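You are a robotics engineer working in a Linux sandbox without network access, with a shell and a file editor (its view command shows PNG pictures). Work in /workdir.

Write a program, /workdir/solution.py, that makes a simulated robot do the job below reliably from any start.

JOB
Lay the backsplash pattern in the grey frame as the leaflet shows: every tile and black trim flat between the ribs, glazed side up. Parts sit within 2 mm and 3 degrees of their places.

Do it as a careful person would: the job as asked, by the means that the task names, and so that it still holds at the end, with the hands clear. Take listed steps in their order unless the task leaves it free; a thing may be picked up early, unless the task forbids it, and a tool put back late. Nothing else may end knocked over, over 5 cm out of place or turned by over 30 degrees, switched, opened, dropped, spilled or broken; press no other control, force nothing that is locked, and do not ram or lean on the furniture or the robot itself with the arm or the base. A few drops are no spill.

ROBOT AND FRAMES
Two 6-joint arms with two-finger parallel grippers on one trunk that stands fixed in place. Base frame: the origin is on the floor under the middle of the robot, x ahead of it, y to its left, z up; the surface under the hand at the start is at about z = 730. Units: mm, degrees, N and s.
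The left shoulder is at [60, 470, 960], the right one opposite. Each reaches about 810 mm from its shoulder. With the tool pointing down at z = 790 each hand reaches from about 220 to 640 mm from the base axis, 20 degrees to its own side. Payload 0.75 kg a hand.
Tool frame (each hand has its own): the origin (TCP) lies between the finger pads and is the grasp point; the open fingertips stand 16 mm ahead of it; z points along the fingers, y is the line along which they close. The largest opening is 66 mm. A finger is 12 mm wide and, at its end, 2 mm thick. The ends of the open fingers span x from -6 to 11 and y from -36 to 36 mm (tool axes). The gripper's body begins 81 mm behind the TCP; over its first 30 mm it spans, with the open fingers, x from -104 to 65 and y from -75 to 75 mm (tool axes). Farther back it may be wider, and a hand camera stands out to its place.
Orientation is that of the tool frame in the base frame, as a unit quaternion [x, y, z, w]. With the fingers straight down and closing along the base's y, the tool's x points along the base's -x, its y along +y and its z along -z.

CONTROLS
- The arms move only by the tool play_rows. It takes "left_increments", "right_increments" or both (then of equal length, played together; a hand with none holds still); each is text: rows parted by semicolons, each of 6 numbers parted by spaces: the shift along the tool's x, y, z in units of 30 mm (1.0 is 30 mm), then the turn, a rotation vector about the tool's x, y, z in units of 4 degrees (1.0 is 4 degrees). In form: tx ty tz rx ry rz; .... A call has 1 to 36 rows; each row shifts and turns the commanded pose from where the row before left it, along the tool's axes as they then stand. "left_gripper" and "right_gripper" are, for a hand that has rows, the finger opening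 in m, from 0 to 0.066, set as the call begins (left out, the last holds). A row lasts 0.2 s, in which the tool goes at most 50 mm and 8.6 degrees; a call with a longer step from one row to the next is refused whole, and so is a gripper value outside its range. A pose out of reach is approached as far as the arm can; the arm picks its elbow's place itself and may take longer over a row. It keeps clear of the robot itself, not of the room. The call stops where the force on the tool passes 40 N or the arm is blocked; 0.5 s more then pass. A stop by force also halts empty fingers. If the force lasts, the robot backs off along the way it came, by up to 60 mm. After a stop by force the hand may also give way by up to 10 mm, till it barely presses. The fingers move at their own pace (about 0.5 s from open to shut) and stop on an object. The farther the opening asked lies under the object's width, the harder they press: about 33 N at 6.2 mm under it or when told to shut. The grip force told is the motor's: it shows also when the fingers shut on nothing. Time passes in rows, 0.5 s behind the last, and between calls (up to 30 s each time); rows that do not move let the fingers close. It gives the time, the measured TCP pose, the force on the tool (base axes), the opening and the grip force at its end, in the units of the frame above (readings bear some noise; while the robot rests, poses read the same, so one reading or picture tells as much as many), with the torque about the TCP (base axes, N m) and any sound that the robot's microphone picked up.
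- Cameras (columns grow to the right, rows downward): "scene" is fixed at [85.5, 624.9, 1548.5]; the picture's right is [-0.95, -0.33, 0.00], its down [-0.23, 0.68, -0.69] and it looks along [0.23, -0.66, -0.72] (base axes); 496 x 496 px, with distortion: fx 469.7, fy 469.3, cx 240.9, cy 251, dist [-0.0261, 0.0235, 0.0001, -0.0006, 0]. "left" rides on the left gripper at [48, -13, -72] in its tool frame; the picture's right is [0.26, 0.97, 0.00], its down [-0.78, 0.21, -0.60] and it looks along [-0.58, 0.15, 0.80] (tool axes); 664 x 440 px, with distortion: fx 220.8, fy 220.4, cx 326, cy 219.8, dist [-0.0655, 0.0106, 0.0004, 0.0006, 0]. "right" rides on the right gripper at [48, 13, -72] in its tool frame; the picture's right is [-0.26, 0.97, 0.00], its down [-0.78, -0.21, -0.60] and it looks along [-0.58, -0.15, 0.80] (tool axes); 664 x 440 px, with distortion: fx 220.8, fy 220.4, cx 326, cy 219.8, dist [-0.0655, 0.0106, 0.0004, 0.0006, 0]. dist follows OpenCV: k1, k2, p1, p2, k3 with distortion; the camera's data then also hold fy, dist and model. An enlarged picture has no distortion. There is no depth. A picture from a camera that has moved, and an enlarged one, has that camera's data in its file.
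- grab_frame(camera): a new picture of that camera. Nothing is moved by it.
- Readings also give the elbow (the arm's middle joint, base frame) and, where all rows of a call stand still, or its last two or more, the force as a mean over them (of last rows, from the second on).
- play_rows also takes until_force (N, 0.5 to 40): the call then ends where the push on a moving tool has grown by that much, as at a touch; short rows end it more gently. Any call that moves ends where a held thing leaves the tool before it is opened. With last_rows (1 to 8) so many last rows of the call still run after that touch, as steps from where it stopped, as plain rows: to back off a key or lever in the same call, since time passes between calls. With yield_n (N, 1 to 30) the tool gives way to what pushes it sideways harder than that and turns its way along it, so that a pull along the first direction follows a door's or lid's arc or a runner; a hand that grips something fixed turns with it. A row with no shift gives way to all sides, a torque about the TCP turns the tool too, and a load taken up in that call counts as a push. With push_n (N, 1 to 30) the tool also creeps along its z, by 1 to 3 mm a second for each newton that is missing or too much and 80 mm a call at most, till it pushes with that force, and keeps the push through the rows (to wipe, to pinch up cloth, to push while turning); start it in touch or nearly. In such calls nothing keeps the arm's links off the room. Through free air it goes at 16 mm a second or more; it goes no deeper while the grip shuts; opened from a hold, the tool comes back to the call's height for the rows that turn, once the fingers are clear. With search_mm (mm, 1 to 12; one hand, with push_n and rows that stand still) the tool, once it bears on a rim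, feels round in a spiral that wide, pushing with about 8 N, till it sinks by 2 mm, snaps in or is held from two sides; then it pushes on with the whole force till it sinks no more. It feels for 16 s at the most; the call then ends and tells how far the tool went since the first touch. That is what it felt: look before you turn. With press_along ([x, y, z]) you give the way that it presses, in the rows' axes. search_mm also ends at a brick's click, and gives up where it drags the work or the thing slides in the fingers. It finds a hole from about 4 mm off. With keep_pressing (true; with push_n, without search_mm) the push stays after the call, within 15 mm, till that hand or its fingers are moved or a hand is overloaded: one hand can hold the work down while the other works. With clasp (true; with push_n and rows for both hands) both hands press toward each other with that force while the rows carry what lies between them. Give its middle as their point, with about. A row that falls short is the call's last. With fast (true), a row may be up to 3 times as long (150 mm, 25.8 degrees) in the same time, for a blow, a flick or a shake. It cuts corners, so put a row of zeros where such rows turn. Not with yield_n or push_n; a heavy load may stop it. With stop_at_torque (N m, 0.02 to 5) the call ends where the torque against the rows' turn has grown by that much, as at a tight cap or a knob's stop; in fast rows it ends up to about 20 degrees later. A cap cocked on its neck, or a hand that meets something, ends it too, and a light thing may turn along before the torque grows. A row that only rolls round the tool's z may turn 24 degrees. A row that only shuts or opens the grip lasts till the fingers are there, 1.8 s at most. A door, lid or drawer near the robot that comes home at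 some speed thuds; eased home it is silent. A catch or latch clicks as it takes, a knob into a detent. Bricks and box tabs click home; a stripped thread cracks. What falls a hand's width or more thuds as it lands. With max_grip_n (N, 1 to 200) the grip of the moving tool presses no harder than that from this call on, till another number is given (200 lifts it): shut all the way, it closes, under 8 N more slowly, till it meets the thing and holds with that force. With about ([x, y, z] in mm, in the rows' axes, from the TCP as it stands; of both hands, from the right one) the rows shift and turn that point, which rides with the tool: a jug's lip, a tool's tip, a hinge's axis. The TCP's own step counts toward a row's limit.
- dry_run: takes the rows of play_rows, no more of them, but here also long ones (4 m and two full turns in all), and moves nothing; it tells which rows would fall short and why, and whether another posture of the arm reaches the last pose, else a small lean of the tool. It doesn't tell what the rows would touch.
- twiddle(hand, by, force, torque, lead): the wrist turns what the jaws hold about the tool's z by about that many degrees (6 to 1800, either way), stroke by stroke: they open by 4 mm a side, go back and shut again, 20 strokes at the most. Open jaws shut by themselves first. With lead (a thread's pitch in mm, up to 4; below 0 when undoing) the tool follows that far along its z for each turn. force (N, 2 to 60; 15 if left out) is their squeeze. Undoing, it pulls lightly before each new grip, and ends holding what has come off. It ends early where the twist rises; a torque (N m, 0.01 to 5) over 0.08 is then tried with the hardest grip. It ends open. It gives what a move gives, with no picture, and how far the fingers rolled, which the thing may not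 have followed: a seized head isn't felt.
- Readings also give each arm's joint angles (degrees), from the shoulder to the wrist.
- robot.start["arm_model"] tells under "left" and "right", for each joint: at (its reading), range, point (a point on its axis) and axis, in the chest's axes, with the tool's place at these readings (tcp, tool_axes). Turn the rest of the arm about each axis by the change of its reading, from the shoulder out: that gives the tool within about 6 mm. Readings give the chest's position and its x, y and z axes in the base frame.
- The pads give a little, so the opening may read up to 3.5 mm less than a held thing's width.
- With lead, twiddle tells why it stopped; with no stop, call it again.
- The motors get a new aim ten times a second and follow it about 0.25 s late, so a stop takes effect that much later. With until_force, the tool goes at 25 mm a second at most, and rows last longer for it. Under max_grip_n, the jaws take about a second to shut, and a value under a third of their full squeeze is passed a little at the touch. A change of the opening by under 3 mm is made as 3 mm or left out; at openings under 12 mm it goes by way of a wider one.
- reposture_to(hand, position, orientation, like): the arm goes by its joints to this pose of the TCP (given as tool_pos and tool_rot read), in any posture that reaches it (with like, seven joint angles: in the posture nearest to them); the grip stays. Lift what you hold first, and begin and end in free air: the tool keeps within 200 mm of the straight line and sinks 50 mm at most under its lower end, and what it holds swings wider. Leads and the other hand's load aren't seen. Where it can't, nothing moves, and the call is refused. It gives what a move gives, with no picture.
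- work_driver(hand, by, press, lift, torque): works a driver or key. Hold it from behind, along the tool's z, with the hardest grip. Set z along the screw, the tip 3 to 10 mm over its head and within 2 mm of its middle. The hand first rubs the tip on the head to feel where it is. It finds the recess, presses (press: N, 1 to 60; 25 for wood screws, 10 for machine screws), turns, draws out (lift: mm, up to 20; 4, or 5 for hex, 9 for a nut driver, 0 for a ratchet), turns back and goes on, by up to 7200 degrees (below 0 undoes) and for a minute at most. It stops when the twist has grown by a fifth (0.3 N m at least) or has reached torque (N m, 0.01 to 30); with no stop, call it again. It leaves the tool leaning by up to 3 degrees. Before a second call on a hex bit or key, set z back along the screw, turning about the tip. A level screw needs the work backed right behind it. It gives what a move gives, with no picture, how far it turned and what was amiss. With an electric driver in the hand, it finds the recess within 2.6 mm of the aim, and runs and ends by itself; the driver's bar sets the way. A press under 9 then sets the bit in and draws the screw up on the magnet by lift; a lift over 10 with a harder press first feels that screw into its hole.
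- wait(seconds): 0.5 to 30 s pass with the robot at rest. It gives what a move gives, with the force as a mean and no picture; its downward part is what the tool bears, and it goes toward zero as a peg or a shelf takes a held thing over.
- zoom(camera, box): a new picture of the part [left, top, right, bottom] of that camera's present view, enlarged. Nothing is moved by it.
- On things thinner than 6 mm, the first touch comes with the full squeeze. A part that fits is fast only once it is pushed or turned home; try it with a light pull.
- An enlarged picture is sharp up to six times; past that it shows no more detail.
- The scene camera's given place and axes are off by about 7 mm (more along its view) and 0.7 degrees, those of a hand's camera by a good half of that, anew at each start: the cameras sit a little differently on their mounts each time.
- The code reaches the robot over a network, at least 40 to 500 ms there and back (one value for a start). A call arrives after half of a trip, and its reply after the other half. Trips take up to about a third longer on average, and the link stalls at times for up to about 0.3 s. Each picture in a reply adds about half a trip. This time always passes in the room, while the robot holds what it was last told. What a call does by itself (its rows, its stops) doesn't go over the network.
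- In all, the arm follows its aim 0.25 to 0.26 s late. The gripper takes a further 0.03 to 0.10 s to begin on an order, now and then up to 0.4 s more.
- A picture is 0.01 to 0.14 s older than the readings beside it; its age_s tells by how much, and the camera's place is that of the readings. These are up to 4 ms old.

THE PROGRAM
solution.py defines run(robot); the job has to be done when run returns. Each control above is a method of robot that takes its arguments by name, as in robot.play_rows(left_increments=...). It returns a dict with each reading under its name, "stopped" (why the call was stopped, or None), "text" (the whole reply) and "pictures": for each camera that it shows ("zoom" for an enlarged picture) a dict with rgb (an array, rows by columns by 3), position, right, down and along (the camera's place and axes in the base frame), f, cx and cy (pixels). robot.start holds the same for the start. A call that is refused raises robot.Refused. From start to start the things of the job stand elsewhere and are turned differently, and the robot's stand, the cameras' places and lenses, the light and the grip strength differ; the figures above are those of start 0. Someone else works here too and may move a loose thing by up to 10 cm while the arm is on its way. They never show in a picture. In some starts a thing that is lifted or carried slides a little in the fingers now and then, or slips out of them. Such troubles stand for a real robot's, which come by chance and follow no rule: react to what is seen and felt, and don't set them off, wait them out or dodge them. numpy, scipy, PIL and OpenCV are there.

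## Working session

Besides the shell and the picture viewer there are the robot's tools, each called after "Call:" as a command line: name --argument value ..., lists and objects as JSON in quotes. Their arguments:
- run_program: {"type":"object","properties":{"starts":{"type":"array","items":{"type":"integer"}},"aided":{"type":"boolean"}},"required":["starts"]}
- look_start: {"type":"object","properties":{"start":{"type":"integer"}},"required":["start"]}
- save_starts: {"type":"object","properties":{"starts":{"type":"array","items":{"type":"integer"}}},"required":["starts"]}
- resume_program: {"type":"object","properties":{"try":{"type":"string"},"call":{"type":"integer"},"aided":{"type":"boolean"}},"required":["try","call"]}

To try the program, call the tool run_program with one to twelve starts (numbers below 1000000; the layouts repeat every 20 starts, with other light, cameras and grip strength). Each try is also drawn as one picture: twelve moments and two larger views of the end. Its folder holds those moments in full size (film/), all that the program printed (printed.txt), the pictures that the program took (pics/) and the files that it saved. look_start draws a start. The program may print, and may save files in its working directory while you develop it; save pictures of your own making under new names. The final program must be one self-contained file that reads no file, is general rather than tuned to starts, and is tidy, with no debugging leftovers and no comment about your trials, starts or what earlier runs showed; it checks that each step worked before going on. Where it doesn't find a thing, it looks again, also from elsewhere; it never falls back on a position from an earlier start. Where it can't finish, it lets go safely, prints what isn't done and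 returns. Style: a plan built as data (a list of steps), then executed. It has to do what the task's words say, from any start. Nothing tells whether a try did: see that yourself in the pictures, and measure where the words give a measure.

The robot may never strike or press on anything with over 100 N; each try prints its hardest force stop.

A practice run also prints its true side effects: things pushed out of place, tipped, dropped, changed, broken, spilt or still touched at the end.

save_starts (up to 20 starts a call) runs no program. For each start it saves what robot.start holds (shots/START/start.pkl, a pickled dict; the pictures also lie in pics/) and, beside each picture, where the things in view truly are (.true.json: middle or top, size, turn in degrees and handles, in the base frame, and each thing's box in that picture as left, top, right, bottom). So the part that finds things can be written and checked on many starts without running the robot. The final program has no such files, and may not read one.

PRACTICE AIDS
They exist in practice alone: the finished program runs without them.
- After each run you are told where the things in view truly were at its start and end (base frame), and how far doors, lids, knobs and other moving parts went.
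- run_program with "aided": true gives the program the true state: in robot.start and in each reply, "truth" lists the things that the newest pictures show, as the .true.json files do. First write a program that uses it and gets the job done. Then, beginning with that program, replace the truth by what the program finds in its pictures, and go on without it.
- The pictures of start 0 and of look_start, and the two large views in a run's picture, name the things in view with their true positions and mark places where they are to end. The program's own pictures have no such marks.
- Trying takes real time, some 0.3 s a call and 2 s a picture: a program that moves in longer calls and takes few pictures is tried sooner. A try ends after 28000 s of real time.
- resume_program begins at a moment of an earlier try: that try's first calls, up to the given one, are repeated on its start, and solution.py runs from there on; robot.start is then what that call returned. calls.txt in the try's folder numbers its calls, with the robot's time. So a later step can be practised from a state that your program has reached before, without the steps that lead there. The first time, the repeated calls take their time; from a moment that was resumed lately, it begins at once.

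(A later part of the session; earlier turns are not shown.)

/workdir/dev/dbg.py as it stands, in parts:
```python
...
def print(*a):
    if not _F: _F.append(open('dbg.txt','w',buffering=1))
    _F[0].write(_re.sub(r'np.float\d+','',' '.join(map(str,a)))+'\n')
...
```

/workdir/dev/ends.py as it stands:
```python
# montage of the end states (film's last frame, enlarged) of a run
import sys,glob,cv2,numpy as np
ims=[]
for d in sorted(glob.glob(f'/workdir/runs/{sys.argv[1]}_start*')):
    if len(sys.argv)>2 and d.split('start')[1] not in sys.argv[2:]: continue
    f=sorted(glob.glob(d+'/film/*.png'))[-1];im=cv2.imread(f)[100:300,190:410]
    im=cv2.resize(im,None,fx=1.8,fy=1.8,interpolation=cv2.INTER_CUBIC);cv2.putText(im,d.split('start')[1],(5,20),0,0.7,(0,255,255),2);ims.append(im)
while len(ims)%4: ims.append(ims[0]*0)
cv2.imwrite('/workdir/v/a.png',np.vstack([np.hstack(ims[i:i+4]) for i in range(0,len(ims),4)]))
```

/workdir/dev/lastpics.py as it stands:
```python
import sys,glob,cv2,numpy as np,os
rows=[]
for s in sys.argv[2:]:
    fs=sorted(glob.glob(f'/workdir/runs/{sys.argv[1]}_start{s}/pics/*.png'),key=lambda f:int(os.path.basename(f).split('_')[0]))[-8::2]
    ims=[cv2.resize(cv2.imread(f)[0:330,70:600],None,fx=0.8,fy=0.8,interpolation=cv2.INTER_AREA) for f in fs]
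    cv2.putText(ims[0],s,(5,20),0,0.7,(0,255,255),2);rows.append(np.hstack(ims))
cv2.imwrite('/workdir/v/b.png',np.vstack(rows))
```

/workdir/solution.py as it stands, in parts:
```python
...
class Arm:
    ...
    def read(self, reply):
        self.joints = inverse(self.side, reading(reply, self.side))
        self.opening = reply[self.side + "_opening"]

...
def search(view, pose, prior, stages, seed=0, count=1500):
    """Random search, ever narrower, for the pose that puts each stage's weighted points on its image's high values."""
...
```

View /workdir/v/b.png

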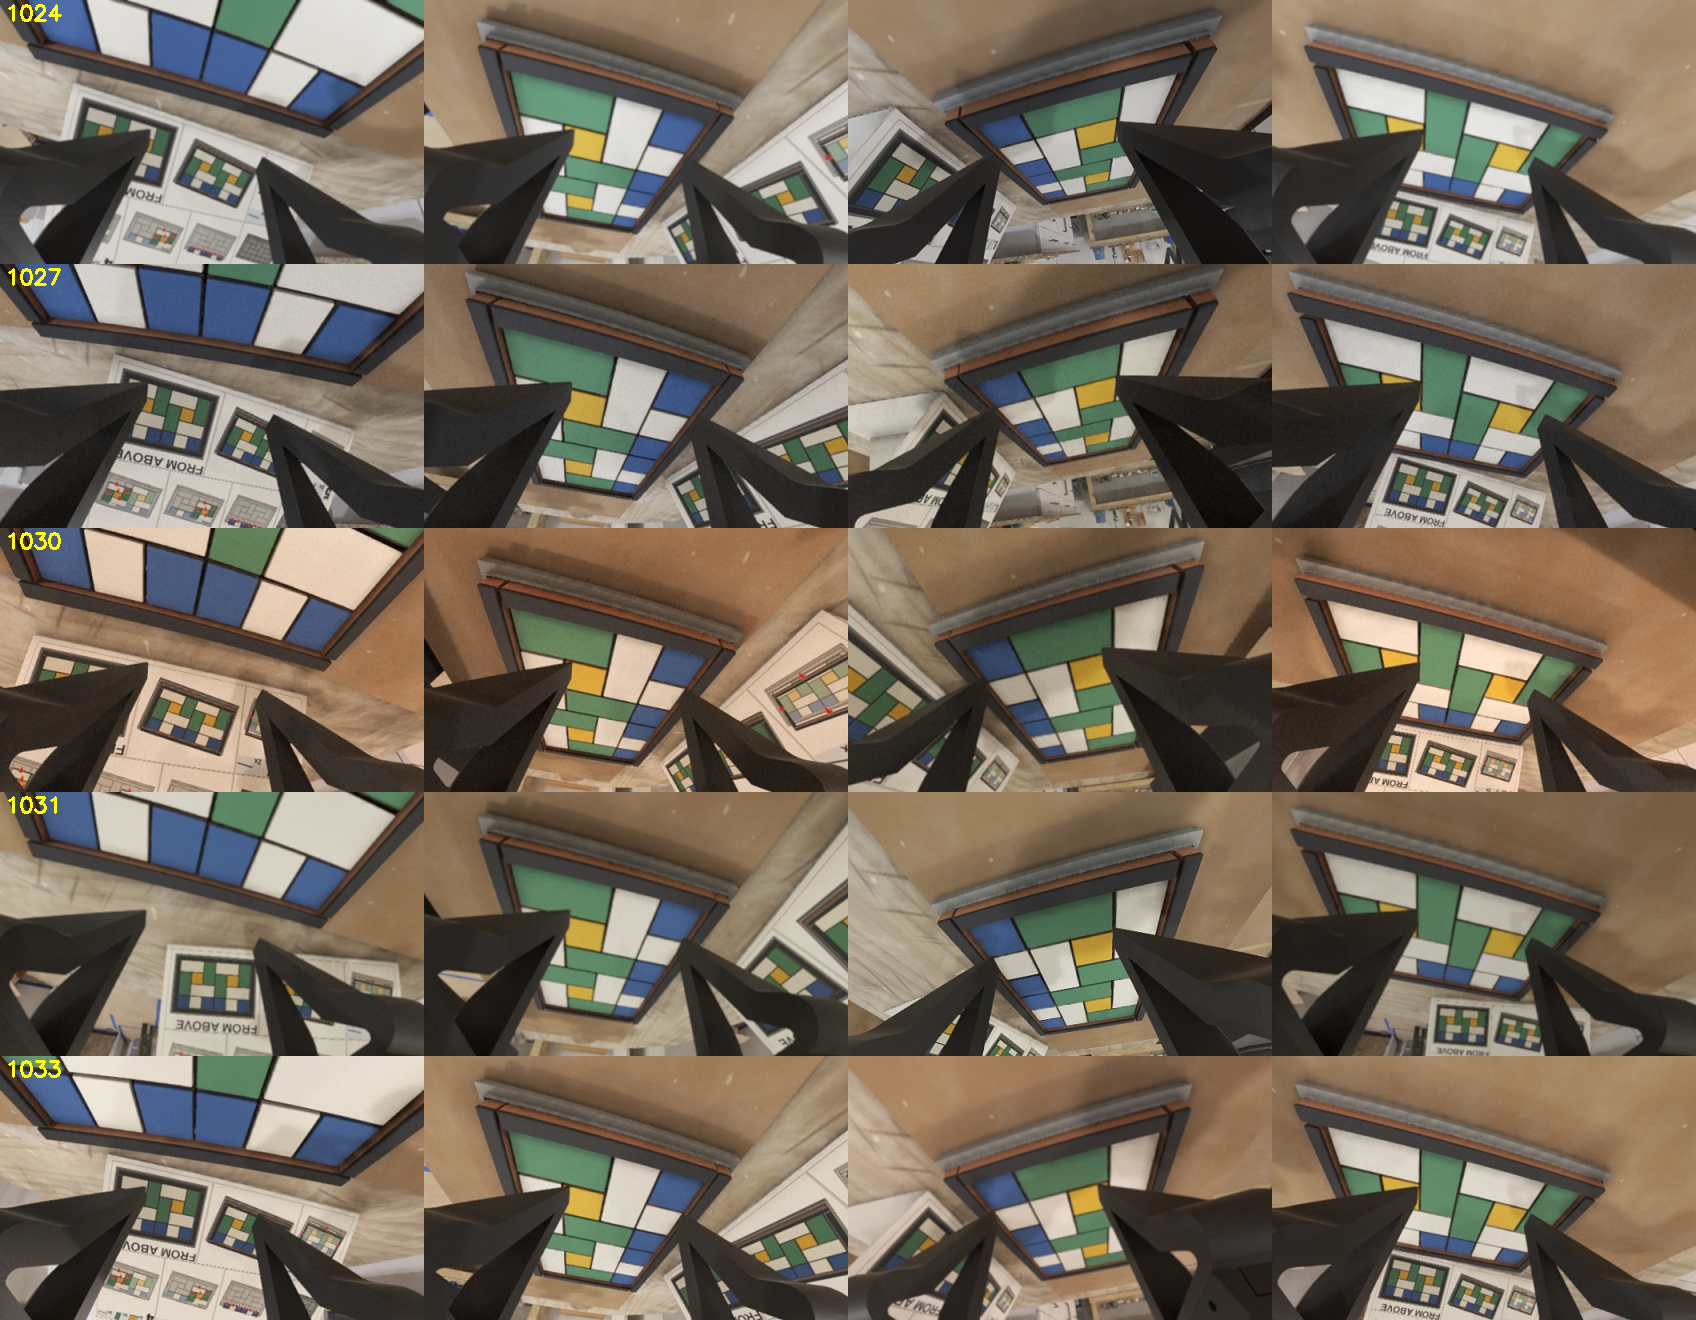

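Call:
run_program --starts '[1036,1037,1038,1039,1040,1041,1042,1043,1044,1047,1053,1057]' --aided false

```text
start 1036: the program ran to its end; ended at 1422 s after 797 calls; force stops 0; side effects: none; picture: runs/056_start1036/film.png
truly, at the start (base frame, mm): setting frame middle [455.0, 40.0, 750.0], turned -90.0 degrees; long tile middle [405.0, 279.0, 748.0], turned 3.0 degrees; long tile middle [405.0, 445.0, 748.0], turned -2.0 degrees; long tile middle [523.0, 362.0, 748.0], turned 0.0 degrees; long tile middle [287.0, 279.0, 748.0], turned 2.0 degrees; square tile middle [445.0, -285.0, 748.0], turned -93.0 degrees; long tile middle [405.0, 362.0, 748.0], turned 3.0 degrees; long tile middle [530.0, 289.0, 748.0], turned 171.0 degrees; long tile middle [287.0, 362.0, 748.0], turned 0.0 degrees; long tile middle [523.0, 445.0, 748.0], turned 2.0 degrees; square tile middle [365.0, -365.0, 748.0], turned -93.0 degrees; square tile middle [285.0, -285.0, 748.0], turned -87.0 degrees; square tile middle [445.0, -365.0, 748.0], turned -92.0 degrees; square tile middle [525.0, -285.0, 748.0], turned -90.0 degrees; square tile middle [285.0, -365.0, 748.0], turned -88.0 degrees; square tile middle [525.0, -365.0, 748.0], turned -93.0 degrees
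truly, at the end (base frame, mm): setting frame middle [455.0, 40.0, 750.0], turned -90.0 degrees; long tile middle [383.0, 88.0, 760.0], turned -91.0 degrees; long tile middle [455.0, -80.0, 760.0], turned 179.0 degrees; long tile middle [408.0, 16.0, 760.0], turned 0.0 degrees; long tile middle [384.0, -56.0, 760.0], turned -90.0 degrees; square tile middle [431.0, 112.0, 760.0], turned 0.0 degrees; long tile middle [479.0, -8.0, 760.0], turned -90.0 degrees; long tile middle [408.0, 160.0, 760.0], turned -180.0 degrees; long tile middle [455.0, 64.0, 760.0], turned 0.0 degrees; long tile middle [479.0, 136.0, 760.0], turned -90.0 degrees; square tile middle [432.0, -33.0, 760.0], turned 0.0 degrees; square tile middle [527.0, 159.0, 760.0], turned -90.0 degrees; square tile middle [528.0, 111.0, 760.0], turned -90.0 degrees; square tile middle [527.0, 16.0, 760.0], turned 0.0 degrees; square tile middle [527.0, -80.0, 760.0], turned -90.0 degrees; square tile middle [527.0, -32.0, 760.0], turned -90.0 degrees
blue square tile at row 1, column 3: the right arm stopped on its way: stopped in row 8 (right hand): the held thing left the tool; the commanded pose is now the measured one
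white long tile at row 2, column 1: the left arm stopped on its way: stopped in row 21 (left hand): the held thing left the tool; the commanded pose is now the measured one
white long tile at row 2, column 1: the part has left the fingers

start 1037: the program ran to its end; ended at 1227 s after 797 calls; force stops 0; side effects: none; picture: runs/056_start1037/film.png
truly, at the start (base frame, mm): setting frame middle [555.0, 40.0, 750.0], turned -90.0 degrees; long tile middle [505.0, 279.0, 748.0], turned 3.0 degrees; long tile middle [505.0, 445.0, 748.0], turned -2.0 degrees; long tile middle [623.0, 362.0, 748.0], turned 0.0 degrees; long tile middle [387.0, 279.0, 748.0], turned 2.0 degrees; square tile middle [564.0, -278.0, 748.0], turned -171.0 degrees; long tile middle [505.0, 362.0, 748.0], turned 3.0 degrees; long tile middle [623.0, 279.0, 748.0], turned -2.0 degrees; long tile middle [387.0, 362.0, 748.0], turned 0.0 degrees; long tile middle [623.0, 445.0, 748.0], turned 2.0 degrees; square tile middle [468.0, -375.0, 748.0], turned -43.0 degrees; square tile middle [367.0, -294.0, 748.0], turned 128.0 degrees; square tile middle [545.0, -365.0, 748.0], turned -92.0 degrees; square tile middle [645.0, -278.0, 748.0], turned -98.0 degrees; square tile middle [385.0, -365.0, 748.0], turned -88.0 degrees; square tile middle [625.0, -365.0, 748.0], turned -93.0 degrees
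truly, at the end (base frame, mm): setting frame middle [555.0, 40.0, 750.0], turned -90.0 degrees; long tile middle [483.0, 88.0, 760.0], turned -90.0 degrees; long tile middle [507.0, 160.0, 760.0], turned 0.0 degrees; long tile middle [507.0, 16.0, 760.0], turned 0.0 degrees; long tile middle [579.0, 136.0, 760.0], turned -90.0 degrees; square tile middle [531.0, -32.0, 760.0], turned -180.0 degrees; long tile middle [483.0, -56.0, 760.0], turned -90.0 degrees; long tile middle [555.0, 64.0, 760.0], turned 0.0 degrees; long tile middle [555.0, -80.0, 760.0], turned 180.0 degrees; long tile middle [579.0, -8.0, 760.0], turned -90.0 degrees; square tile middle [531.0, 112.0, 760.0], turned 90.0 degrees; square tile middle [626.0, 64.0, 760.0], turned -180.0 degrees; square tile middle [626.0, 112.0, 760.0], turned 0.0 degrees; square tile middle [627.0, -80.0, 760.0], turned -90.0 degrees; square tile middle [626.0, 160.0, 760.0], turned -90.0 degrees; square tile middle [627.0, -32.0, 760.0], turned -89.0 degrees

start 1038: the program ran to its end; ended at 1271 s after 768 calls; force stops 0; side effects: none; picture: runs/056_start1038/film.png
truly, at the start (base frame, mm): setting frame middle [505.0, -10.0, 750.0], turned -90.0 degrees; long tile middle [455.0, 229.0, 748.0], turned 3.0 degrees; long tile middle [450.0, 382.0, 748.0], turned -2.0 degrees; long tile middle [573.0, 312.0, 748.0], turned 0.0 degrees; long tile middle [337.0, 229.0, 748.0], turned 2.0 degrees; square tile middle [495.0, -335.0, 748.0], turned -93.0 degrees; long tile middle [455.0, 312.0, 748.0], turned 3.0 degrees; long tile middle [573.0, 229.0, 748.0], turned -2.0 degrees; long tile middle [337.0, 312.0, 748.0], turned 0.0 degrees; long tile middle [573.0, 395.0,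 748.0], turned 2.0 degrees; square tile middle [415.0, -415.0, 748.0], turned -93.0 degrees; square tile middle [335.0, -335.0, 748.0], turned -87.0 degrees; square tile middle [495.0, -415.0, 748.0], turned -92.0 degrees; square tile middle [557.0, -319.0, 748.0], turned -11.0 degrees; square tile middle [335.0, -415.0, 748.0], turned -88.0 degrees; square tile middle [575.0, -415.0, 748.0], turned -93.0 degrees
truly, at the end (base frame, mm): setting frame middle [505.0, -10.0, 750.0], turned -90.0 degrees; long tile middle [433.0, 38.0, 760.0], turned -90.0 degrees; long tile middle [457.0, -34.0, 760.0], turned 180.0 degrees; long tile middle [457.0, 110.0, 760.0], turned 0.0 degrees; long tile middle [529.0, 86.0, 760.0], turned -90.0 degrees; square tile middle [481.0, 63.0, 760.0], turned 0.0 degrees; long tile middle [433.0, -105.0, 760.0], turned -90.0 degrees; long tile middle [505.0, 15.0, 760.0], turned 0.0 degrees; long tile middle [505.0, -130.0, 760.0], turned 180.0 degrees; long tile middle [529.0, -58.0, 760.0], turned -90.0 degrees; square tile middle [481.0, -82.0, 760.0], turned 180.0 degrees; square tile middle [577.0, 110.0, 760.0], turned 0.0 degrees; square tile middle [577.0, 62.0, 760.0], turned 0.0 degrees; square tile middle [577.0, 14.0, 760.0], turned 0.0 degrees; square tile middle [576.0, -130.0, 760.0], turned -90.0 degrees; square tile middle [576.0, -82.0, 760.0], turned -90.0 degrees
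yellow square tile at row 3, column 5: the right arm stopped on its way: stopped in row 10 (right hand): the held thing left the tool; the commanded pose is now the measured one

start 1039: the program ran to its end; ended at 1196 s after 834 calls; force stops 0; side effects: none; picture: runs/056_start1039/film.png
truly, at the start (base frame, mm): setting frame middle [505.0, -10.0, 750.0], turned -90.0 degrees; long tile middle [455.0, 229.0, 748.0], turned 3.0 degrees; long tile middle [455.0, 395.0, 748.0], turned -2.0 degrees; long tile middle [573.0, 312.0, 748.0], turned 0.0 degrees; long tile middle [337.0, 229.0, 748.0], turned 2.0 degrees; square tile middle [498.0, -327.0, 748.0], turned 67.0 degrees; long tile middle [455.0, 312.0, 748.0], turned 3.0 degrees; long tile middle [573.0, 229.0, 748.0], turned -2.0 degrees; long tile middle [337.0, 312.0, 748.0], turned 0.0 degrees; long tile middle [573.0, 410.0, 748.0], turned 82.0 degrees; square tile middle [415.0, -415.0, 748.0], turned -93.0 degrees; square tile middle [350.0, -322.0, 748.0], turned 70.0 degrees; square tile middle [495.0, -415.0, 748.0], turned -92.0 degrees; square tile middle [575.0, -335.0, 748.0], turned -90.0 degrees; square tile middle [335.0, -415.0, 748.0], turned -88.0 degrees; square tile middle [575.0, -415.0, 748.0], turned -93.0 degrees
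truly, at the end (base frame, mm): setting frame middle [505.0, -10.0, 750.0], turned -90.0 degrees; long tile middle [529.0, 86.0, 760.0], turned -90.0 degrees; long tile middle [457.0, -34.0, 760.0], turned 180.0 degrees; long tile middle [456.0, 110.0, 760.0], turned 0.0 degrees; long tile middle [529.0, -58.0, 760.0], turned -90.0 degrees; square tile middle [481.0, 62.0, 760.0], turned 180.0 degrees; long tile middle [433.0, 38.0, 760.0], turned -90.0 degrees; long tile middle [505.0, 14.0, 760.0], turned 1.0 degrees; long tile middle [505.0, -130.0, 760.0], turned 180.0 degrees; long tile middle [433.0, -106.0, 760.0], turned -90.0 degrees; square tile middle [481.0, -82.0, 760.0], turned -90.0 degrees; square tile middle [576.0, 110.0, 760.0], turned -180.0 degrees; square tile middle [576.0, 62.0, 760.0], turned 0.0 degrees; square tile middle [576.0, 14.0, 760.0], turned -90.0 degrees; square tile middle [576.0, -130.0, 760.0], turned -90.0 degrees; square tile middle [576.0, -82.0, 760.0], turned -90.0 degrees
green long tile at row 2, column 6: the right arm stopped on its way: stopped in row 1 (right hand): the held thing left the tool; the commanded pose is now the measured one
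far trim: the right arm stopped on its way: stopped in row 1 (right hand): the held thing left the tool; the commanded pose is now the measured one

start 1040: the program ran to its end; ended at 1126 s after 706 calls; force stops 0; side effects: none; picture: runs/056_start1040/film.png
truly, at the start (base frame, mm): setting frame middle [405.0, -60.0, 750.0], turned -90.0 degrees; long tile middle [355.0, 179.0, 748.0], turned 3.0 degrees; long tile middle [355.0, 345.0, 748.0], turned -2.0 degrees; long tile middle [473.0, 262.0, 748.0], turned 0.0 degrees; long tile middle [237.0, 179.0, 748.0], turned 2.0 degrees; square tile middle [396.0, -371.0, 748.0], turned -119.0 degrees; long tile middle [355.0, 262.0, 748.0], turned 3.0 degrees; long tile middle [473.0, 179.0, 748.0], turned -2.0 degrees; long tile middle [237.0, 262.0, 748.0], turned 0.0 degrees; long tile middle [473.0, 345.0, 748.0], turned 2.0 degrees; square tile middle [315.0, -465.0, 748.0], turned -93.0 degrees; square tile middle [235.0, -385.0, 748.0], turned -87.0 degrees; square tile middle [395.0, -465.0, 748.0], turned -92.0 degrees; square tile middle [485.0, -373.0, 748.0], turned 118.0 degrees; square tile middle [235.0, -465.0, 748.0], turned -88.0 degrees; square tile middle [475.0, -465.0, 748.0], turned -93.0 degrees
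truly, at the end (base frame, mm): setting frame middle [405.0, -60.0, 750.0], turned -90.0 degrees; long tile middle [333.0, -12.0, 760.0], turned -90.0 degrees; long tile middle [357.0, -84.0, 760.0], turned 180.0 degrees; long tile middle [357.0, 60.0, 760.0], turned 0.0 degrees; long tile middle [333.0, -156.0, 760.0], turned 90.0 degrees; square tile middle [381.0, -132.0, 760.0], turned 1.0 degrees; long tile middle [429.0, -108.0, 760.0], turned -90.0 degrees; long tile middle [405.0, -36.0, 760.0], turned 0.0 degrees; long tile middle [405.0, -180.0, 760.0], turned 180.0 degrees; long tile middle [429.0, 36.0, 760.0], turned -90.0 degrees; square tile middle [381.0, 12.0, 760.0], turned 0.0 degrees; square tile middle [477.0, -180.0, 760.0], turned 0.0 degrees; square tile middle [477.0, 12.0, 760.0], turned 0.0 degrees; square tile middle [477.0, -36.0, 760.0], turned 89.0 degrees; square tile middle [477.0, -84.0, 760.0], turned 0.0 degrees; square tile middle [477.0, -132.0, 760.0], turned 0.0 degrees
white long tile at row 2, column 1: the left arm stopped on its way: stopped in row 1 (left hand): the held thing left the tool; the commanded pose is now the measured one
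right trim: the right arm stopped on its way: stopped in row 1 (right hand): the held thing left the tool; the commanded pose is now the measured one

start 1041: the program ran to its end; ended at 1379 s after 826 calls; force stops 0; side effects: none; picture: runs/056_start1041/film.png
truly, at the start (base frame, mm): setting frame middle [505.0, -10.0, 750.0], turned -90.0 degrees; long tile middle [455.0, 229.0, 748.0], turned 3.0 degrees; long tile middle [436.0, 404.0, 748.0], turned -75.0 degrees; long tile middle [573.0, 312.0, 748.0], turned 0.0 degrees; long tile middle [337.0, 229.0, 748.0], turned 2.0 degrees; square tile middle [495.0, -335.0, 748.0], turned -93.0 degrees; long tile middle [455.0, 312.0, 748.0], turned 3.0 degrees; long tile middle [573.0, 229.0, 748.0], turned -2.0 degrees; long tile middle [337.0, 312.0, 748.0], turned 0.0 degrees; long tile middle [573.0, 395.0, 748.0], turned 2.0 degrees; square tile middle [415.0, -415.0, 748.0], turned -93.0 degrees; square tile middle [335.0, -335.0, 748.0], turned -87.0 degrees; square tile middle [495.0, -415.0, 748.0], turned -92.0 degrees; square tile middle [575.0, -335.0, 748.0], turned -90.0 degrees; square tile middle [323.0, -420.0, 748.0], turned -116.0 degrees; square tile middle [575.0, -415.0, 748.0], turned -93.0 degrees
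truly, at the end (base frame, mm): setting frame middle [505.0, -10.0, 750.0], turned -90.0 degrees; long tile middle [433.0, 38.0, 760.0], turned -90.0 degrees; long tile middle [457.0, -34.0, 760.0], turned 180.0 degrees; long tile middle [457.0, 110.0, 760.0], turned 0.0 degrees; long tile middle [433.0, -106.0, 760.0], turned -90.0 degrees; square tile middle [481.0, 61.0, 760.0], turned 0.0 degrees; long tile middle [529.0, -58.0, 760.0], turned -90.0 degrees; long tile middle [505.0, 14.0, 760.0], turned 0.0 degrees; long tile middle [505.0, -130.0, 760.0], turned -180.0 degrees; long tile middle [529.0, 86.0, 760.0], turned -90.0 degrees; square tile middle [481.0, -82.0, 760.0], turned -90.0 degrees; square tile middle [577.0, 110.0, 760.0], turned -1.0 degrees; square tile middle [577.0, 62.0, 760.0], turned 0.0 degrees; square tile middle [576.0, 14.0, 760.0], turned -90.0 degrees; square tile middle [576.0, -130.0, 760.0], turned -90.0 degrees; square tile middle [576.0, -82.0, 760.0], turned -90.0 degrees
white square tile at row 1, column 2: the left arm stopped on its way: stopped in row 9 (left hand): the held thing left the tool; the commanded pose is now the measured one
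white long tile at row 4, column 2: the left arm stopped on its way: stopped in row 8 (left hand): the held thing left the tool; the commanded pose is now the measured one
green long tile at row 2, column 6: the left arm stopped on its way: stopped in row 1 (left hand): the held thing left the tool; the commanded pose is now the measured one
left trim: the fingers did not come down beside the part

start 1042: the program ran to its end; ended at 2309 s after 1317 calls; force stops 1, the hardest at 46 N; side effects: none; picture: runs/056_start1042/film.png
truly, at the start (base frame, mm): setting frame middle [455.0, 90.0, 750.0], turned -90.0 degrees; long tile middle [405.0, 329.0, 748.0], turned 3.0 degrees; long tile middle [405.0, 495.0, 748.0], turned -2.0 degrees; long tile middle [523.0, 412.0, 748.0], turned 0.0 degrees; long tile middle [287.0, 329.0, 748.0], turned 2.0 degrees; square tile middle [445.0, -235.0, 748.0], turned -93.0 degrees; long tile middle [405.0, 412.0, 748.0], turned 3.0 degrees; long tile middle [523.0, 329.0, 748.0], turned -2.0 degrees; long tile middle [287.0, 412.0, 748.0], turned 0.0 degrees; long tile middle [537.0, 497.0, 748.0], turned -7.0 degrees; square tile middle [365.0, -315.0, 748.0], turned -93.0 degrees; square tile middle [268.0, -226.0, 748.0], turned 174.0 degrees; square tile middle [445.0, -315.0, 748.0], turned -92.0 degrees; square tile middle [525.0, -235.0, 748.0], turned -90.0 degrees; square tile middle [285.0, -315.0, 748.0], turned -88.0 degrees; square tile middle [525.0, -315.0, 748.0], turned -93.0 degrees
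truly, at the end (base frame, mm): setting frame middle [455.0, 91.0, 750.0], turned -90.0 degrees; long tile middle [384.0, 139.0, 760.0], turned -90.0 degrees; long tile middle [408.0, 67.0, 760.0], turned -1.0 degrees; long tile middle [408.0, 211.0, 760.0], turned 0.0 degrees; long tile middle [384.0, -5.0, 760.0], turned -90.0 degrees; square tile middle [432.0, 163.0, 760.0], turned 0.0 degrees; long tile middle [479.0, 187.0, 760.0], turned -90.0 degrees; long tile middle [456.0, 114.0, 760.0], turned 0.0 degrees; long tile middle [455.0, -30.0, 760.0], turned 180.0 degrees; long tile middle [479.0, 42.0, 760.0], turned -90.0 degrees; square tile middle [432.0, 19.0, 760.0], turned -90.0 degrees; square tile middle [527.0, 114.0, 760.0], turned 90.0 degrees; square tile middle [527.0, 162.0, 760.0], turned -90.0 degrees; square tile middle [527.0, -29.0, 760.0], turned -90.0 degrees; square tile middle [527.0, 210.0, 760.0], turned -90.0 degrees; square tile middle [527.0, 19.0, 760.0], turned 0.0 degrees
left trim: the right arm stopped on its way: stopped in row 7 (right hand): the held thing left the tool; the commanded pose is now the measured one
left trim: the other hand did not get hold of the part
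left trim: the fingers did not get hold of the part
left trim: the other hand did not get hold of the part
left trim: the fingers did not come down beside the part
left trim: the part is no longer where it was seen
left trim: the fingers did not come down beside the part

start 1043: the program ran to its end; ended at 1115 s after 725 calls; force stops 0; side effects: none; picture: runs/056_start1043/film.png
truly, at the start (base frame, mm): setting frame middle [405.0, 40.0, 750.0], turned -90.0 degrees; long tile middle [355.0, 279.0, 748.0], turned 3.0 degrees; long tile middle [355.0, 445.0, 748.0], turned -2.0 degrees; long tile middle [473.0, 362.0, 748.0], turned 0.0 degrees; long tile middle [237.0, 279.0, 748.0], turned 2.0 degrees; square tile middle [407.0, -271.0, 748.0], turned -122.0 degrees; long tile middle [355.0, 362.0, 748.0], turned 3.0 degrees; long tile middle [473.0, 279.0, 748.0], turned -2.0 degrees; long tile middle [237.0, 362.0, 748.0], turned 0.0 degrees; long tile middle [473.0, 445.0, 748.0], turned 2.0 degrees; square tile middle [315.0, -365.0, 748.0], turned -93.0 degrees; square tile middle [235.0, -285.0, 748.0], turned -87.0 degrees; square tile middle [395.0, -365.0, 748.0], turned -92.0 degrees; square tile middle [475.0, -285.0, 748.0], turned -90.0 degrees; square tile middle [235.0, -365.0, 748.0], turned -88.0 degrees; square tile middle [475.0, -365.0, 748.0], turned -93.0 degrees
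truly, at the end (base frame, mm): setting frame middle [405.0, 40.0, 750.0], turned -90.0 degrees; long tile middle [429.0, -8.0, 760.0], turned -90.0 degrees; long tile middle [358.0, 16.0, 760.0], turned 0.0 degrees; long tile middle [357.0, 160.0, 760.0], turned 0.0 degrees; long tile middle [333.0, -56.0, 760.0], turned -90.0 degrees; square tile middle [381.0, 112.0, 760.0], turned -90.0 degrees; long tile middle [333.0, 87.0, 760.0], turned -90.0 degrees; long tile middle [405.0, 64.0, 760.0], turned 0.0 degrees; long tile middle [405.0, -80.0, 760.0], turned 180.0 degrees; long tile middle [429.0, 136.0, 760.0], turned -90.0 degrees; square tile middle [381.0, -32.0, 760.0], turned 0.0 degrees; square tile middle [477.0, 159.0, 760.0], turned 0.0 degrees; square tile middle [477.0, 112.0, 760.0], turned 0.0 degrees; square tile middle [477.0, 16.0, 760.0], turned 0.0 degrees; square tile middle [477.0, -80.0, 760.0], turned 0.0 degrees; square tile middle [477.0, -32.0, 760.0], turned -90.0 degrees

start 1044: the program ran to its end; ended at 1708 s after 977 calls; force stops 0; side effects: none; picture: runs/056_start1044/film.png
truly, at the start (base frame, mm): setting frame middle [555.0, 90.0, 750.0], turned -90.0 degrees; long tile middle [505.0, 329.0, 748.0], turned 3.0 degrees; long tile middle [505.0, 495.0, 748.0], turned -2.0 degrees; long tile middle [635.0, 408.0, 748.0], turned -167.0 degrees; long tile middle [387.0, 329.0, 748.0], turned 2.0 degrees; square tile middle [551.0, -255.0, 748.0], turned -5.0 degrees; long tile middle [505.0, 412.0, 748.0], turned 3.0 degrees; long tile middle [623.0, 329.0, 748.0], turned -2.0 degrees; long tile middle [387.0, 412.0, 748.0], turned 0.0 degrees; long tile middle [623.0, 495.0, 748.0],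 turned 2.0 degrees; square tile middle [465.0, -315.0, 748.0], turned -93.0 degrees; square tile middle [393.0, -247.0, 748.0], turned 46.0 degrees; square tile middle [539.0, -323.0, 748.0], turned -6.0 degrees; square tile middle [625.0, -235.0, 748.0], turned -90.0 degrees; square tile middle [385.0, -315.0, 748.0], turned -88.0 degrees; square tile middle [625.0, -315.0, 748.0], turned -93.0 degrees
truly, at the end (base frame, mm): setting frame middle [555.0, 90.0, 750.0], turned -90.0 degrees; long tile middle [579.0, 187.0, 760.0], turned -90.0 degrees; long tile middle [555.0, -29.0, 760.0], turned -180.0 degrees; long tile middle [507.0, 67.0, 760.0], turned -180.0 degrees; long tile middle [483.0, -5.0, 760.0], turned -90.0 degrees; square tile middle [531.0, 18.0, 760.0], turned 90.0 degrees; long tile middle [483.0, 139.0, 760.0], turned -90.0 degrees; long tile middle [555.0, 115.0, 760.0], turned 0.0 degrees; long tile middle [507.0, 210.0, 760.0], turned 0.0 degrees; long tile middle [579.0, 42.0, 760.0], turned -90.0 degrees; square tile middle [530.0, 162.0, 760.0], turned 0.0 degrees; square tile middle [626.0, 67.0, 760.0], turned 90.0 degrees; square tile middle [627.0, 19.0, 760.0], turned 90.0 degrees; square tile middle [627.0, -29.0, 760.0], turned -89.0 degrees; square tile middle [626.0, 114.0, 760.0], turned 0.0 degrees; square tile middle [626.0, 163.0, 760.0], turned 0.0 degrees
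blue square tile at row 1, column 4: the left arm stopped on its way: stopped in row 9 (left hand): the held thing left the tool; the commanded pose is now the measured one
blue square tile at row 1, column 4: the left arm stopped on its way: stopped in row 1 (left hand): the held thing left the tool; the commanded pose is now the measured one
yellow square tile at row 3, column 5: the right arm stopped on its way: stopped in row 14 (right hand): the held thing left the tool; the commanded pose is now the measured one
white long tile at row 4, column 5: the left arm stopped on its way: stopped in row 1 (left hand): the held thing left the tool; the commanded pose is now the measured one
left trim: the left arm stopped on its way: stopped in row 1 (left hand): the held thing left the tool; the commanded pose is now the measured one

start 1047: the program ran to its end; ended at 1182 s after 833 calls; force stops 0; side effects: none; picture: runs/056_start1047/film.png
truly, at the start (base frame, mm): setting frame middle [555.0, 90.0, 750.0], turned -90.0 degrees; long tile middle [505.0, 329.0, 748.0], turned 3.0 degrees; long tile middle [505.0, 495.0, 748.0], turned -2.0 degrees; long tile middle [623.0, 412.0, 748.0], turned 0.0 degrees; long tile middle [387.0, 329.0, 748.0], turned 2.0 degrees; square tile middle [545.0, -235.0, 748.0], turned -93.0 degrees; long tile middle [505.0, 412.0, 748.0], turned 3.0 degrees; long tile middle [623.0, 329.0, 748.0], turned -2.0 degrees; long tile middle [387.0, 412.0, 748.0], turned 0.0 degrees; long tile middle [623.0, 495.0, 748.0], turned 2.0 degrees; square tile middle [465.0, -315.0, 748.0], turned -93.0 degrees; square tile middle [370.0, -230.0, 748.0], turned -27.0 degrees; square tile middle [545.0, -315.0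, 748.0], turned -92.0 degrees; square tile middle [625.0, -235.0, 748.0], turned -90.0 degrees; square tile middle [385.0, -315.0, 748.0], turned -88.0 degrees; square tile middle [625.0, -315.0, 748.0], turned -93.0 degrees
truly, at the end (base frame, mm): setting frame middle [555.0, 90.0, 750.0], turned -90.0 degrees; long tile middle [580.0, 186.0, 760.0], turned -90.0 degrees; long tile middle [555.0, -30.0, 760.0], turned 0.0 degrees; long tile middle [507.0, 66.0, 760.0], turned 0.0 degrees; long tile middle [483.0, -6.0, 760.0], turned -90.0 degrees; square tile middle [531.0, 18.0, 760.0], turned 0.0 degrees; long tile middle [483.0, 138.0, 760.0], turned -90.0 degrees; long tile middle [555.0, 114.0, 760.0], turned 0.0 degrees; long tile middle [507.0, 209.0, 760.0], turned 0.0 degrees; long tile middle [579.0, 42.0, 760.0], turned -90.0 degrees; square tile middle [532.0, 161.0, 760.0], turned 0.0 degrees; square tile middle [626.0, 66.0, 760.0], turned 0.0 degrees; square tile middle [627.0, 18.0, 760.0], turned 0.0 degrees; square tile middle [627.0, -30.0, 760.0], turned -90.0 degrees; square tile middle [627.0, 113.0, 760.0], turned 0.0 degrees; square tile middle [627.0, 162.0, 760.0], turned 0.0 degrees
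blue square tile at row 1, column 3: the part is no longer where it was seen

start 1053: the program ran to its end; ended at 1232 s after 820 calls; force stops 0; side effects: none; picture: runs/056_start1053/film.png
truly, at the start (base frame, mm): setting frame middle [555.0, 40.0, 750.0], turned -90.0 degrees; long tile middle [505.0, 279.0, 748.0], turned 3.0 degrees; long tile middle [505.0, 445.0, 748.0], turned -2.0 degrees; long tile middle [623.0, 362.0, 748.0], turned 0.0 degrees; long tile middle [387.0, 279.0, 748.0], turned 2.0 degrees; square tile middle [545.0, -285.0, 748.0], turned -93.0 degrees; long tile middle [505.0, 362.0, 748.0], turned 3.0 degrees; long tile middle [623.0, 279.0, 748.0], turned -2.0 degrees; long tile middle [387.0, 362.0, 748.0], turned 0.0 degrees; long tile middle [605.0, 452.0, 748.0], turned -71.0 degrees; square tile middle [464.0, -378.0, 748.0], turned -155.0 degrees; square tile middle [385.0, -285.0, 748.0], turned -87.0 degrees; square tile middle [545.0, -365.0, 748.0], turned -92.0 degrees; square tile middle [625.0, -285.0, 748.0], turned -90.0 degrees; square tile middle [385.0, -365.0, 748.0], turned -88.0 degrees; square tile middle [614.0, -383.0, 748.0], turned -72.0 degrees
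truly, at the end (base frame, mm): setting frame middle [555.0, 40.0, 750.0], turned -90.0 degrees; long tile middle [579.0, 136.0, 760.0], turned -90.0 degrees; long tile middle [555.0, 64.0, 760.0], turned 0.0 degrees; long tile middle [555.0, -80.0, 760.0], turned 180.0 degrees; long tile middle [579.0, -8.0, 760.0], turned -91.0 degrees; square tile middle [531.0, -32.0, 760.0], turned -90.0 degrees; long tile middle [483.0, 88.0, 760.0], turned -90.0 degrees; long tile middle [507.0, 16.0, 760.0], turned 0.0 degrees; long tile middle [507.0, 160.0, 760.0], turned 0.0 degrees; long tile middle [483.0, -56.0, 760.0], turned -90.0 degrees; square tile middle [531.0, 112.0, 760.0], turned 0.0 degrees; square tile middle [627.0, 15.0, 760.0], turned 0.0 degrees; square tile middle [627.0, 111.0, 760.0], turned 0.0 degrees; square tile middle [626.0, -81.0, 760.0], turned -90.0 degrees; square tile middle [627.0, 64.0, 760.0], turned 0.0 degrees; square tile middle [627.0, -33.0, 760.0], turned -90.0 degrees

start 1057: the program ran to its end; ended at 1460 s after 848 calls; force stops 0; side effects: none; picture: runs/056_start1057/film.png
truly, at the start (base frame, mm): setting frame middle [555.0, 40.0, 750.0], turned -90.0 degrees; long tile middle [505.0, 279.0, 748.0], turned 3.0 degrees; long tile middle [505.0, 445.0, 748.0], turned -2.0 degrees; long tile middle [623.0, 362.0, 748.0], turned 0.0 degrees; long tile middle [387.0, 279.0, 748.0], turned 2.0 degrees; square tile middle [564.0, -278.0, 748.0], turned -171.0 degrees; long tile middle [505.0, 362.0, 748.0], turned 3.0 degrees; long tile middle [623.0, 279.0, 748.0], turned -2.0 degrees; long tile middle [387.0, 362.0, 748.0], turned 0.0 degrees; long tile middle [623.0, 445.0, 748.0],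 turned 2.0 degrees; square tile middle [468.0, -375.0, 748.0], turned -43.0 degrees; square tile middle [367.0, -294.0, 748.0], turned 127.0 degrees; square tile middle [545.0, -365.0, 748.0], turned -92.0 degrees; square tile middle [645.0, -278.0, 748.0], turned -98.0 degrees; square tile middle [385.0, -365.0, 748.0], turned -88.0 degrees; square tile middle [625.0, -365.0, 748.0], turned -93.0 degrees
truly, at the end (base frame, mm): setting frame middle [555.0, 40.0, 750.0], turned -90.0 degrees; long tile middle [579.0, 136.0, 760.0], turned -90.0 degrees; long tile middle [507.0, 160.0, 760.0], turned 0.0 degrees; long tile middle [507.0, 16.0, 760.0], turned 0.0 degrees; long tile middle [483.0, -55.0, 760.0], turned -90.0 degrees; square tile middle [531.0, -32.0, 760.0], turned -180.0 degrees; long tile middle [483.0, 88.0, 760.0], turned -90.0 degrees; long tile middle [555.0, 65.0, 760.0], turned 0.0 degrees; long tile middle [555.0, -80.0, 760.0], turned -180.0 degrees; long tile middle [579.0, -8.0, 760.0], turned -89.0 degrees; square tile middle [531.0, 112.0, 760.0], turned 90.0 degrees; square tile middle [627.0, 64.0, 760.0], turned -180.0 degrees; square tile middle [627.0, 112.0, 760.0], turned 0.0 degrees; square tile middle [627.0, -79.0, 760.0], turned -90.0 degrees; square tile middle [626.0, 161.0, 760.0], turned 0.0 degrees; square tile middle [627.0, -32.0, 760.0], turned -90.0 degrees
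```

```bash
cd /workdir/dev; cmp ../solution.py final_v3.py && echo same; grep -c "Could not" ../runs/056_*/printed.txt; python3 ends.py 056; python3 lastpics.py 056 1039 1040 1041 1042 1044; ls -la ../v/a.png ../v/b.png
```

```text
same
../runs/056_start1036/printed.txt:0
../runs/056_start1037/printed.txt:0
../runs/056_start1038/printed.txt:0
../runs/056_start1039/printed.txt:0
../runs/056_start1040/printed.txt:0
../runs/056_start1041/printed.txt:0
../runs/056_start1042/printed.txt:0
../runs/056_start1043/printed.txt:0
../runs/056_start1044/printed.txt:0
../runs/056_start1047/printed.txt:0
../runs/056_start1053/printed.txt:0
../runs/056_start1057/printed.txt:0
-rw-r--r-- 1 agent agent 2105759 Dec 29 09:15 ../v/a.png
-rw-r--r-- 1 agent agent 3262788 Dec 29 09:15 ../v/b.png
```

View /workdir/v/a.png

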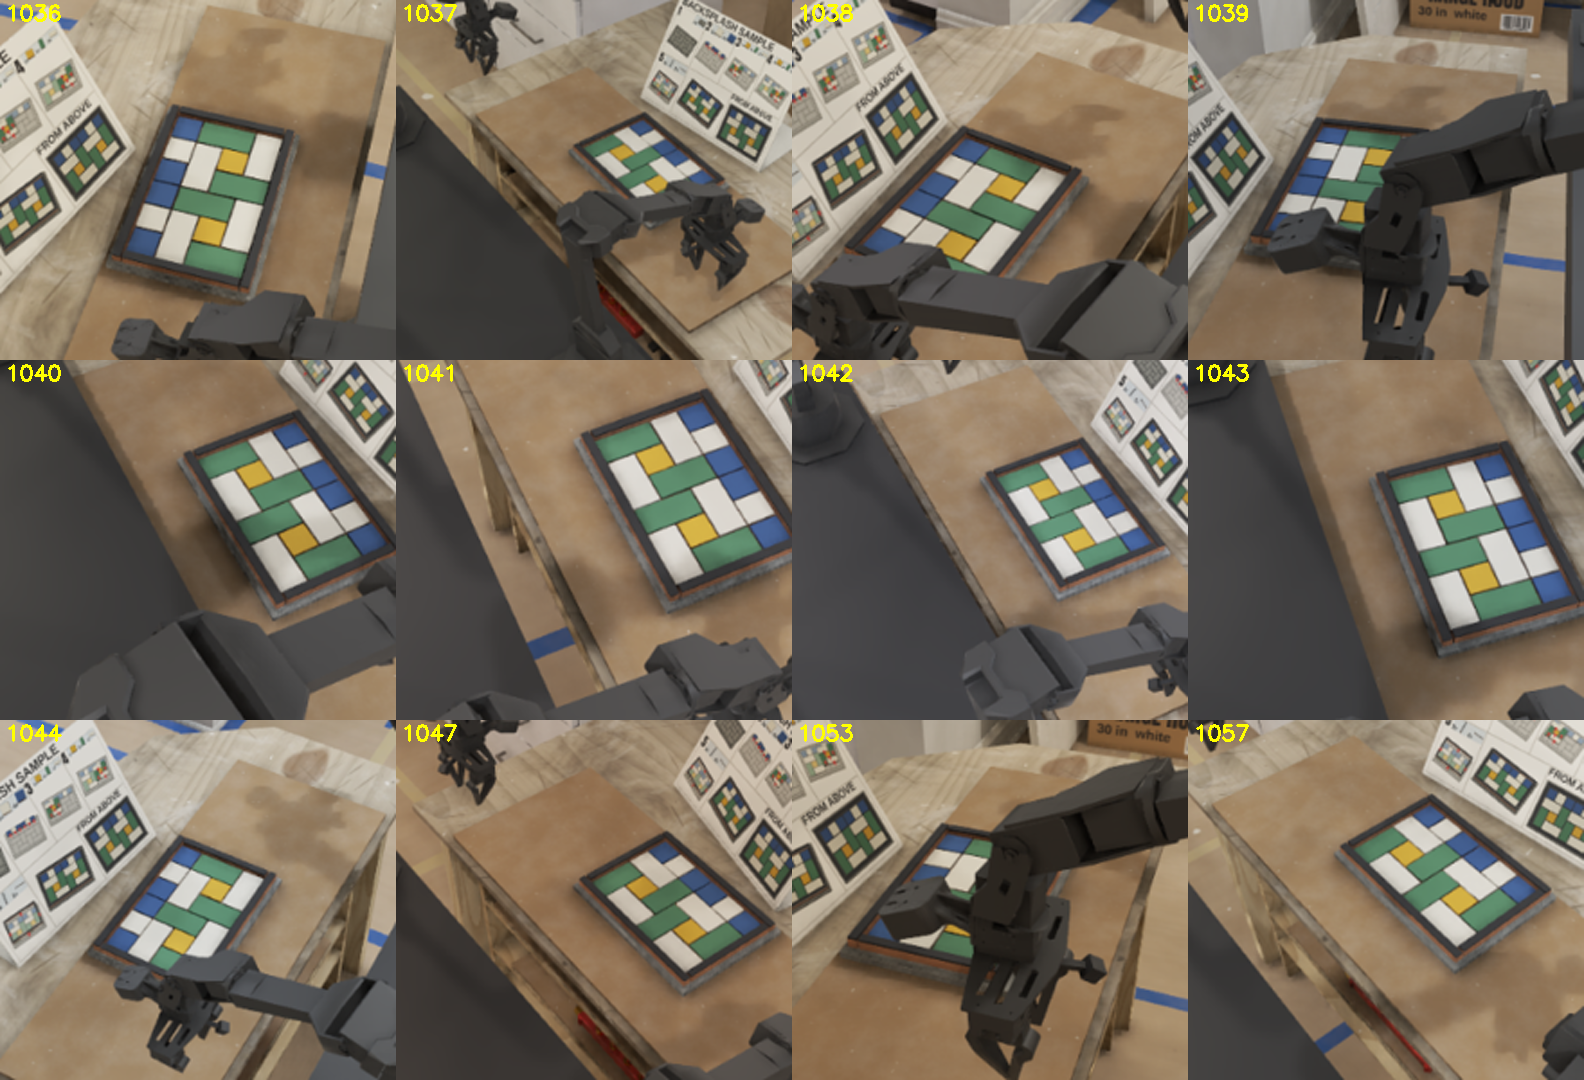

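View /workdir/v/b.png

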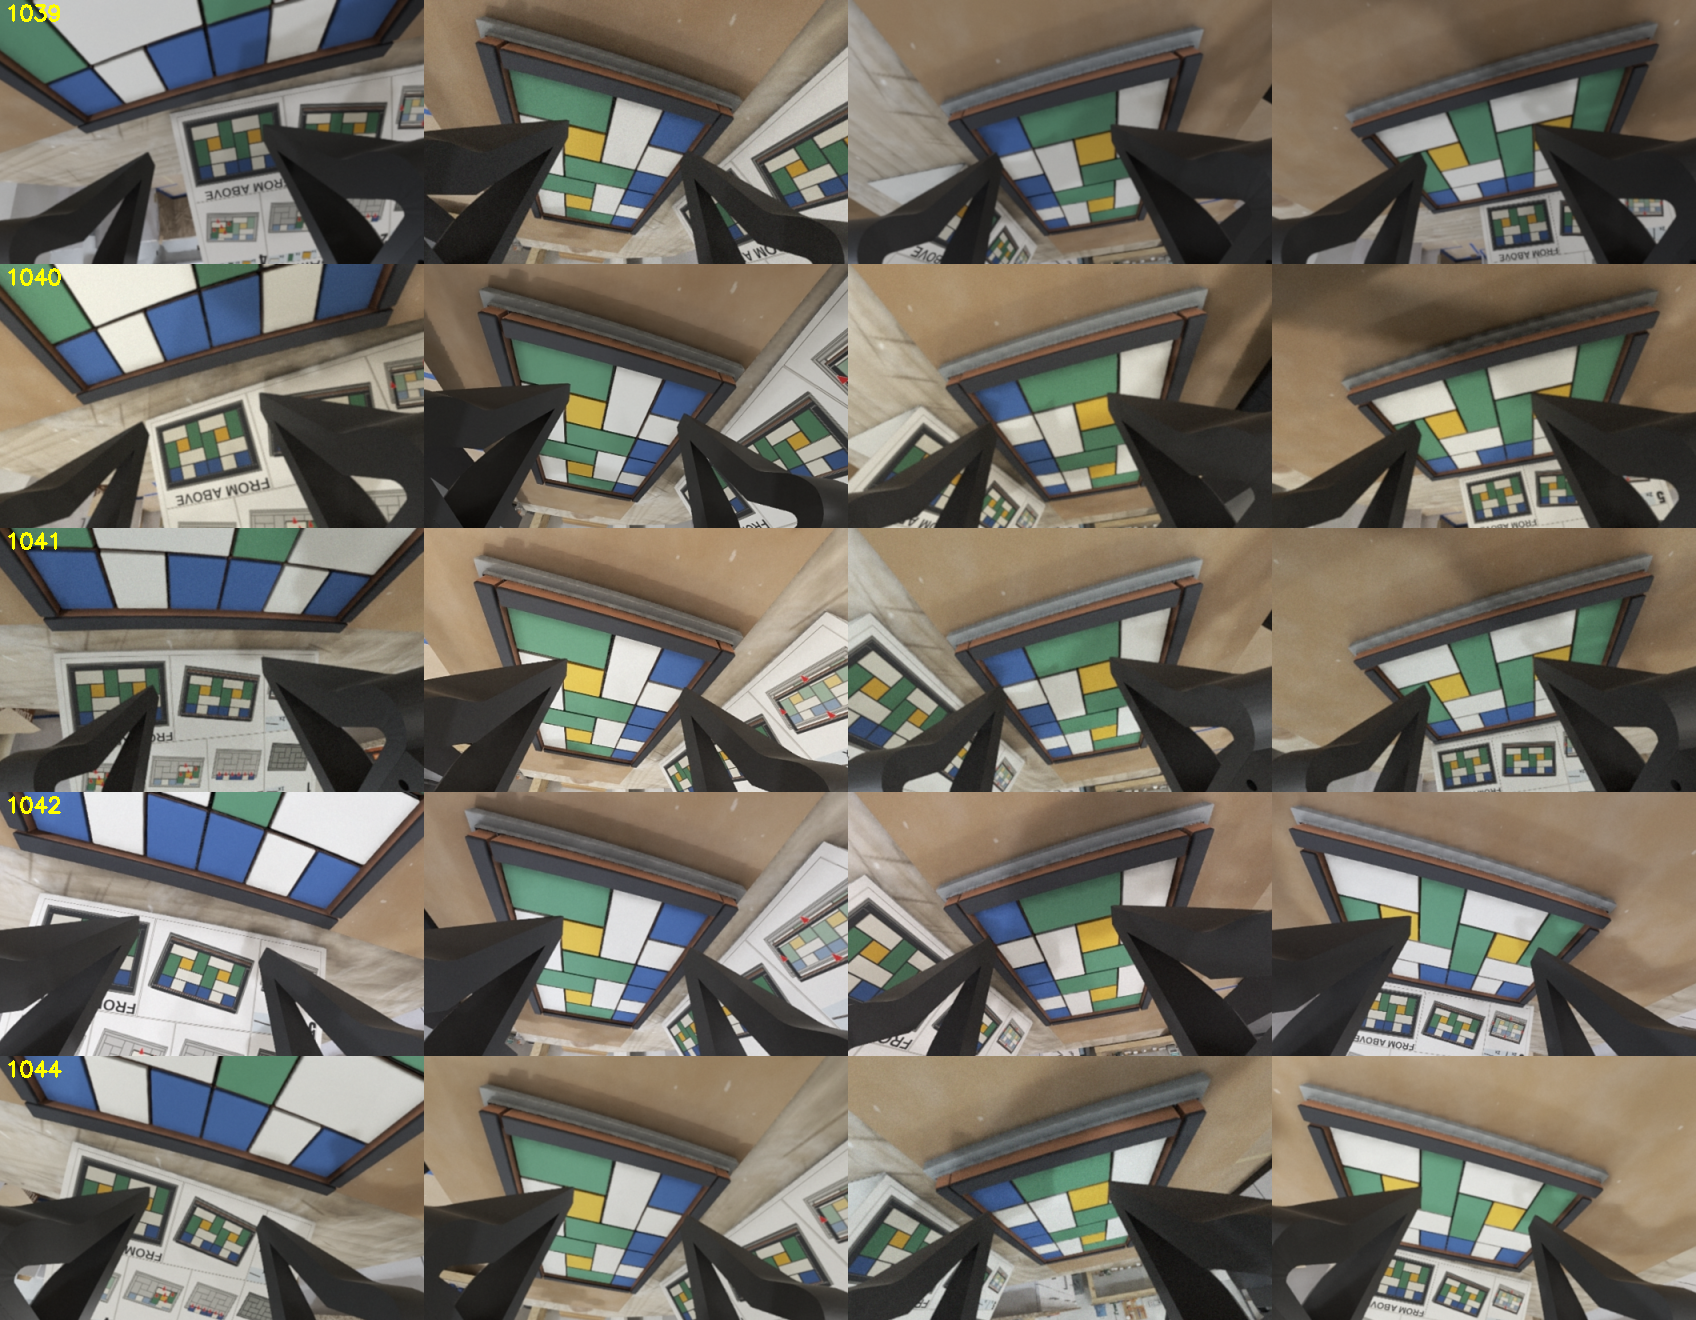

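```bash
cd /workdir/dev; python3 lastpics.py 056 1037 1038 1053; cd ../runs; echo slips; cat 05[56]_*/printed.txt | grep -c "left the tool\|left the fingers"; echo tries with slips; grep -l "left the tool\|left the fingers" 05[56]_*/printed.txt | wc -l; cat 05[56]_*/printed.txt | sed 's/^[^:]*: //; s/.*left the tool.*/left the tool/' | sort | uniq -c; grep -v "play_rows$\|grab_frame$" 056_start1042/calls.txt | head; grep -il "force" 056_start1042/*.txt; ls 056_start1042/film; python3 - <<'E'
import re,ast
s=open('/workdir/solution.py').read();ast.parse(s)
print([l.strip() for l in s.split('\n') if re.search(r'open\(|pickle|truth|debug|trial|start \d|DEV',l)])
E
```

```text
slips
24
tries with slips
11
     22 left the tool
      5 the fingers did not come down beside the part
      1 the fingers did not get hold of the part
      2 the other hand did not get hold of the part
      2 the part has left the fingers
      4 the part is no longer where it was seen
1 1.8 s reposture_to
3 4.0 s reposture_to
542 730.5 s reposture_to
821 1314.0 s reposture_to
00_0s.png
01_64s.png
02_114s.png
03_232s.png
04_360s.png
05_557s.png
06_763s.png
07_943s.png
08_1163s.png
09_1595s.png
10_1963s.png
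11_2309s.png
['trials = best[random.integers(len(best), size=count)] + random.normal(size=(count, 6)) * width', 'columns = np.clip(np.round(2 * (trials @ (slopes @ root).T + reach)).astype(int), 0, 4 * reach)', 'best = trials[np.argsort((trials ** 2).sum(1) / 2 - scores)[:20]]', 'trials = best[random.integers(len(best), size=count)] + random.normal(size=(count, 6)) @ root.T * width', 'turns = Rotation.from_rotvec(trials[:, 3:], degrees=True).as_matrix()', 'placed = points @ turns.transpose(0, 2, 1) + trials[:, None, :3]', 'best = trials[np.argsort(-scores)[:20]]']
```

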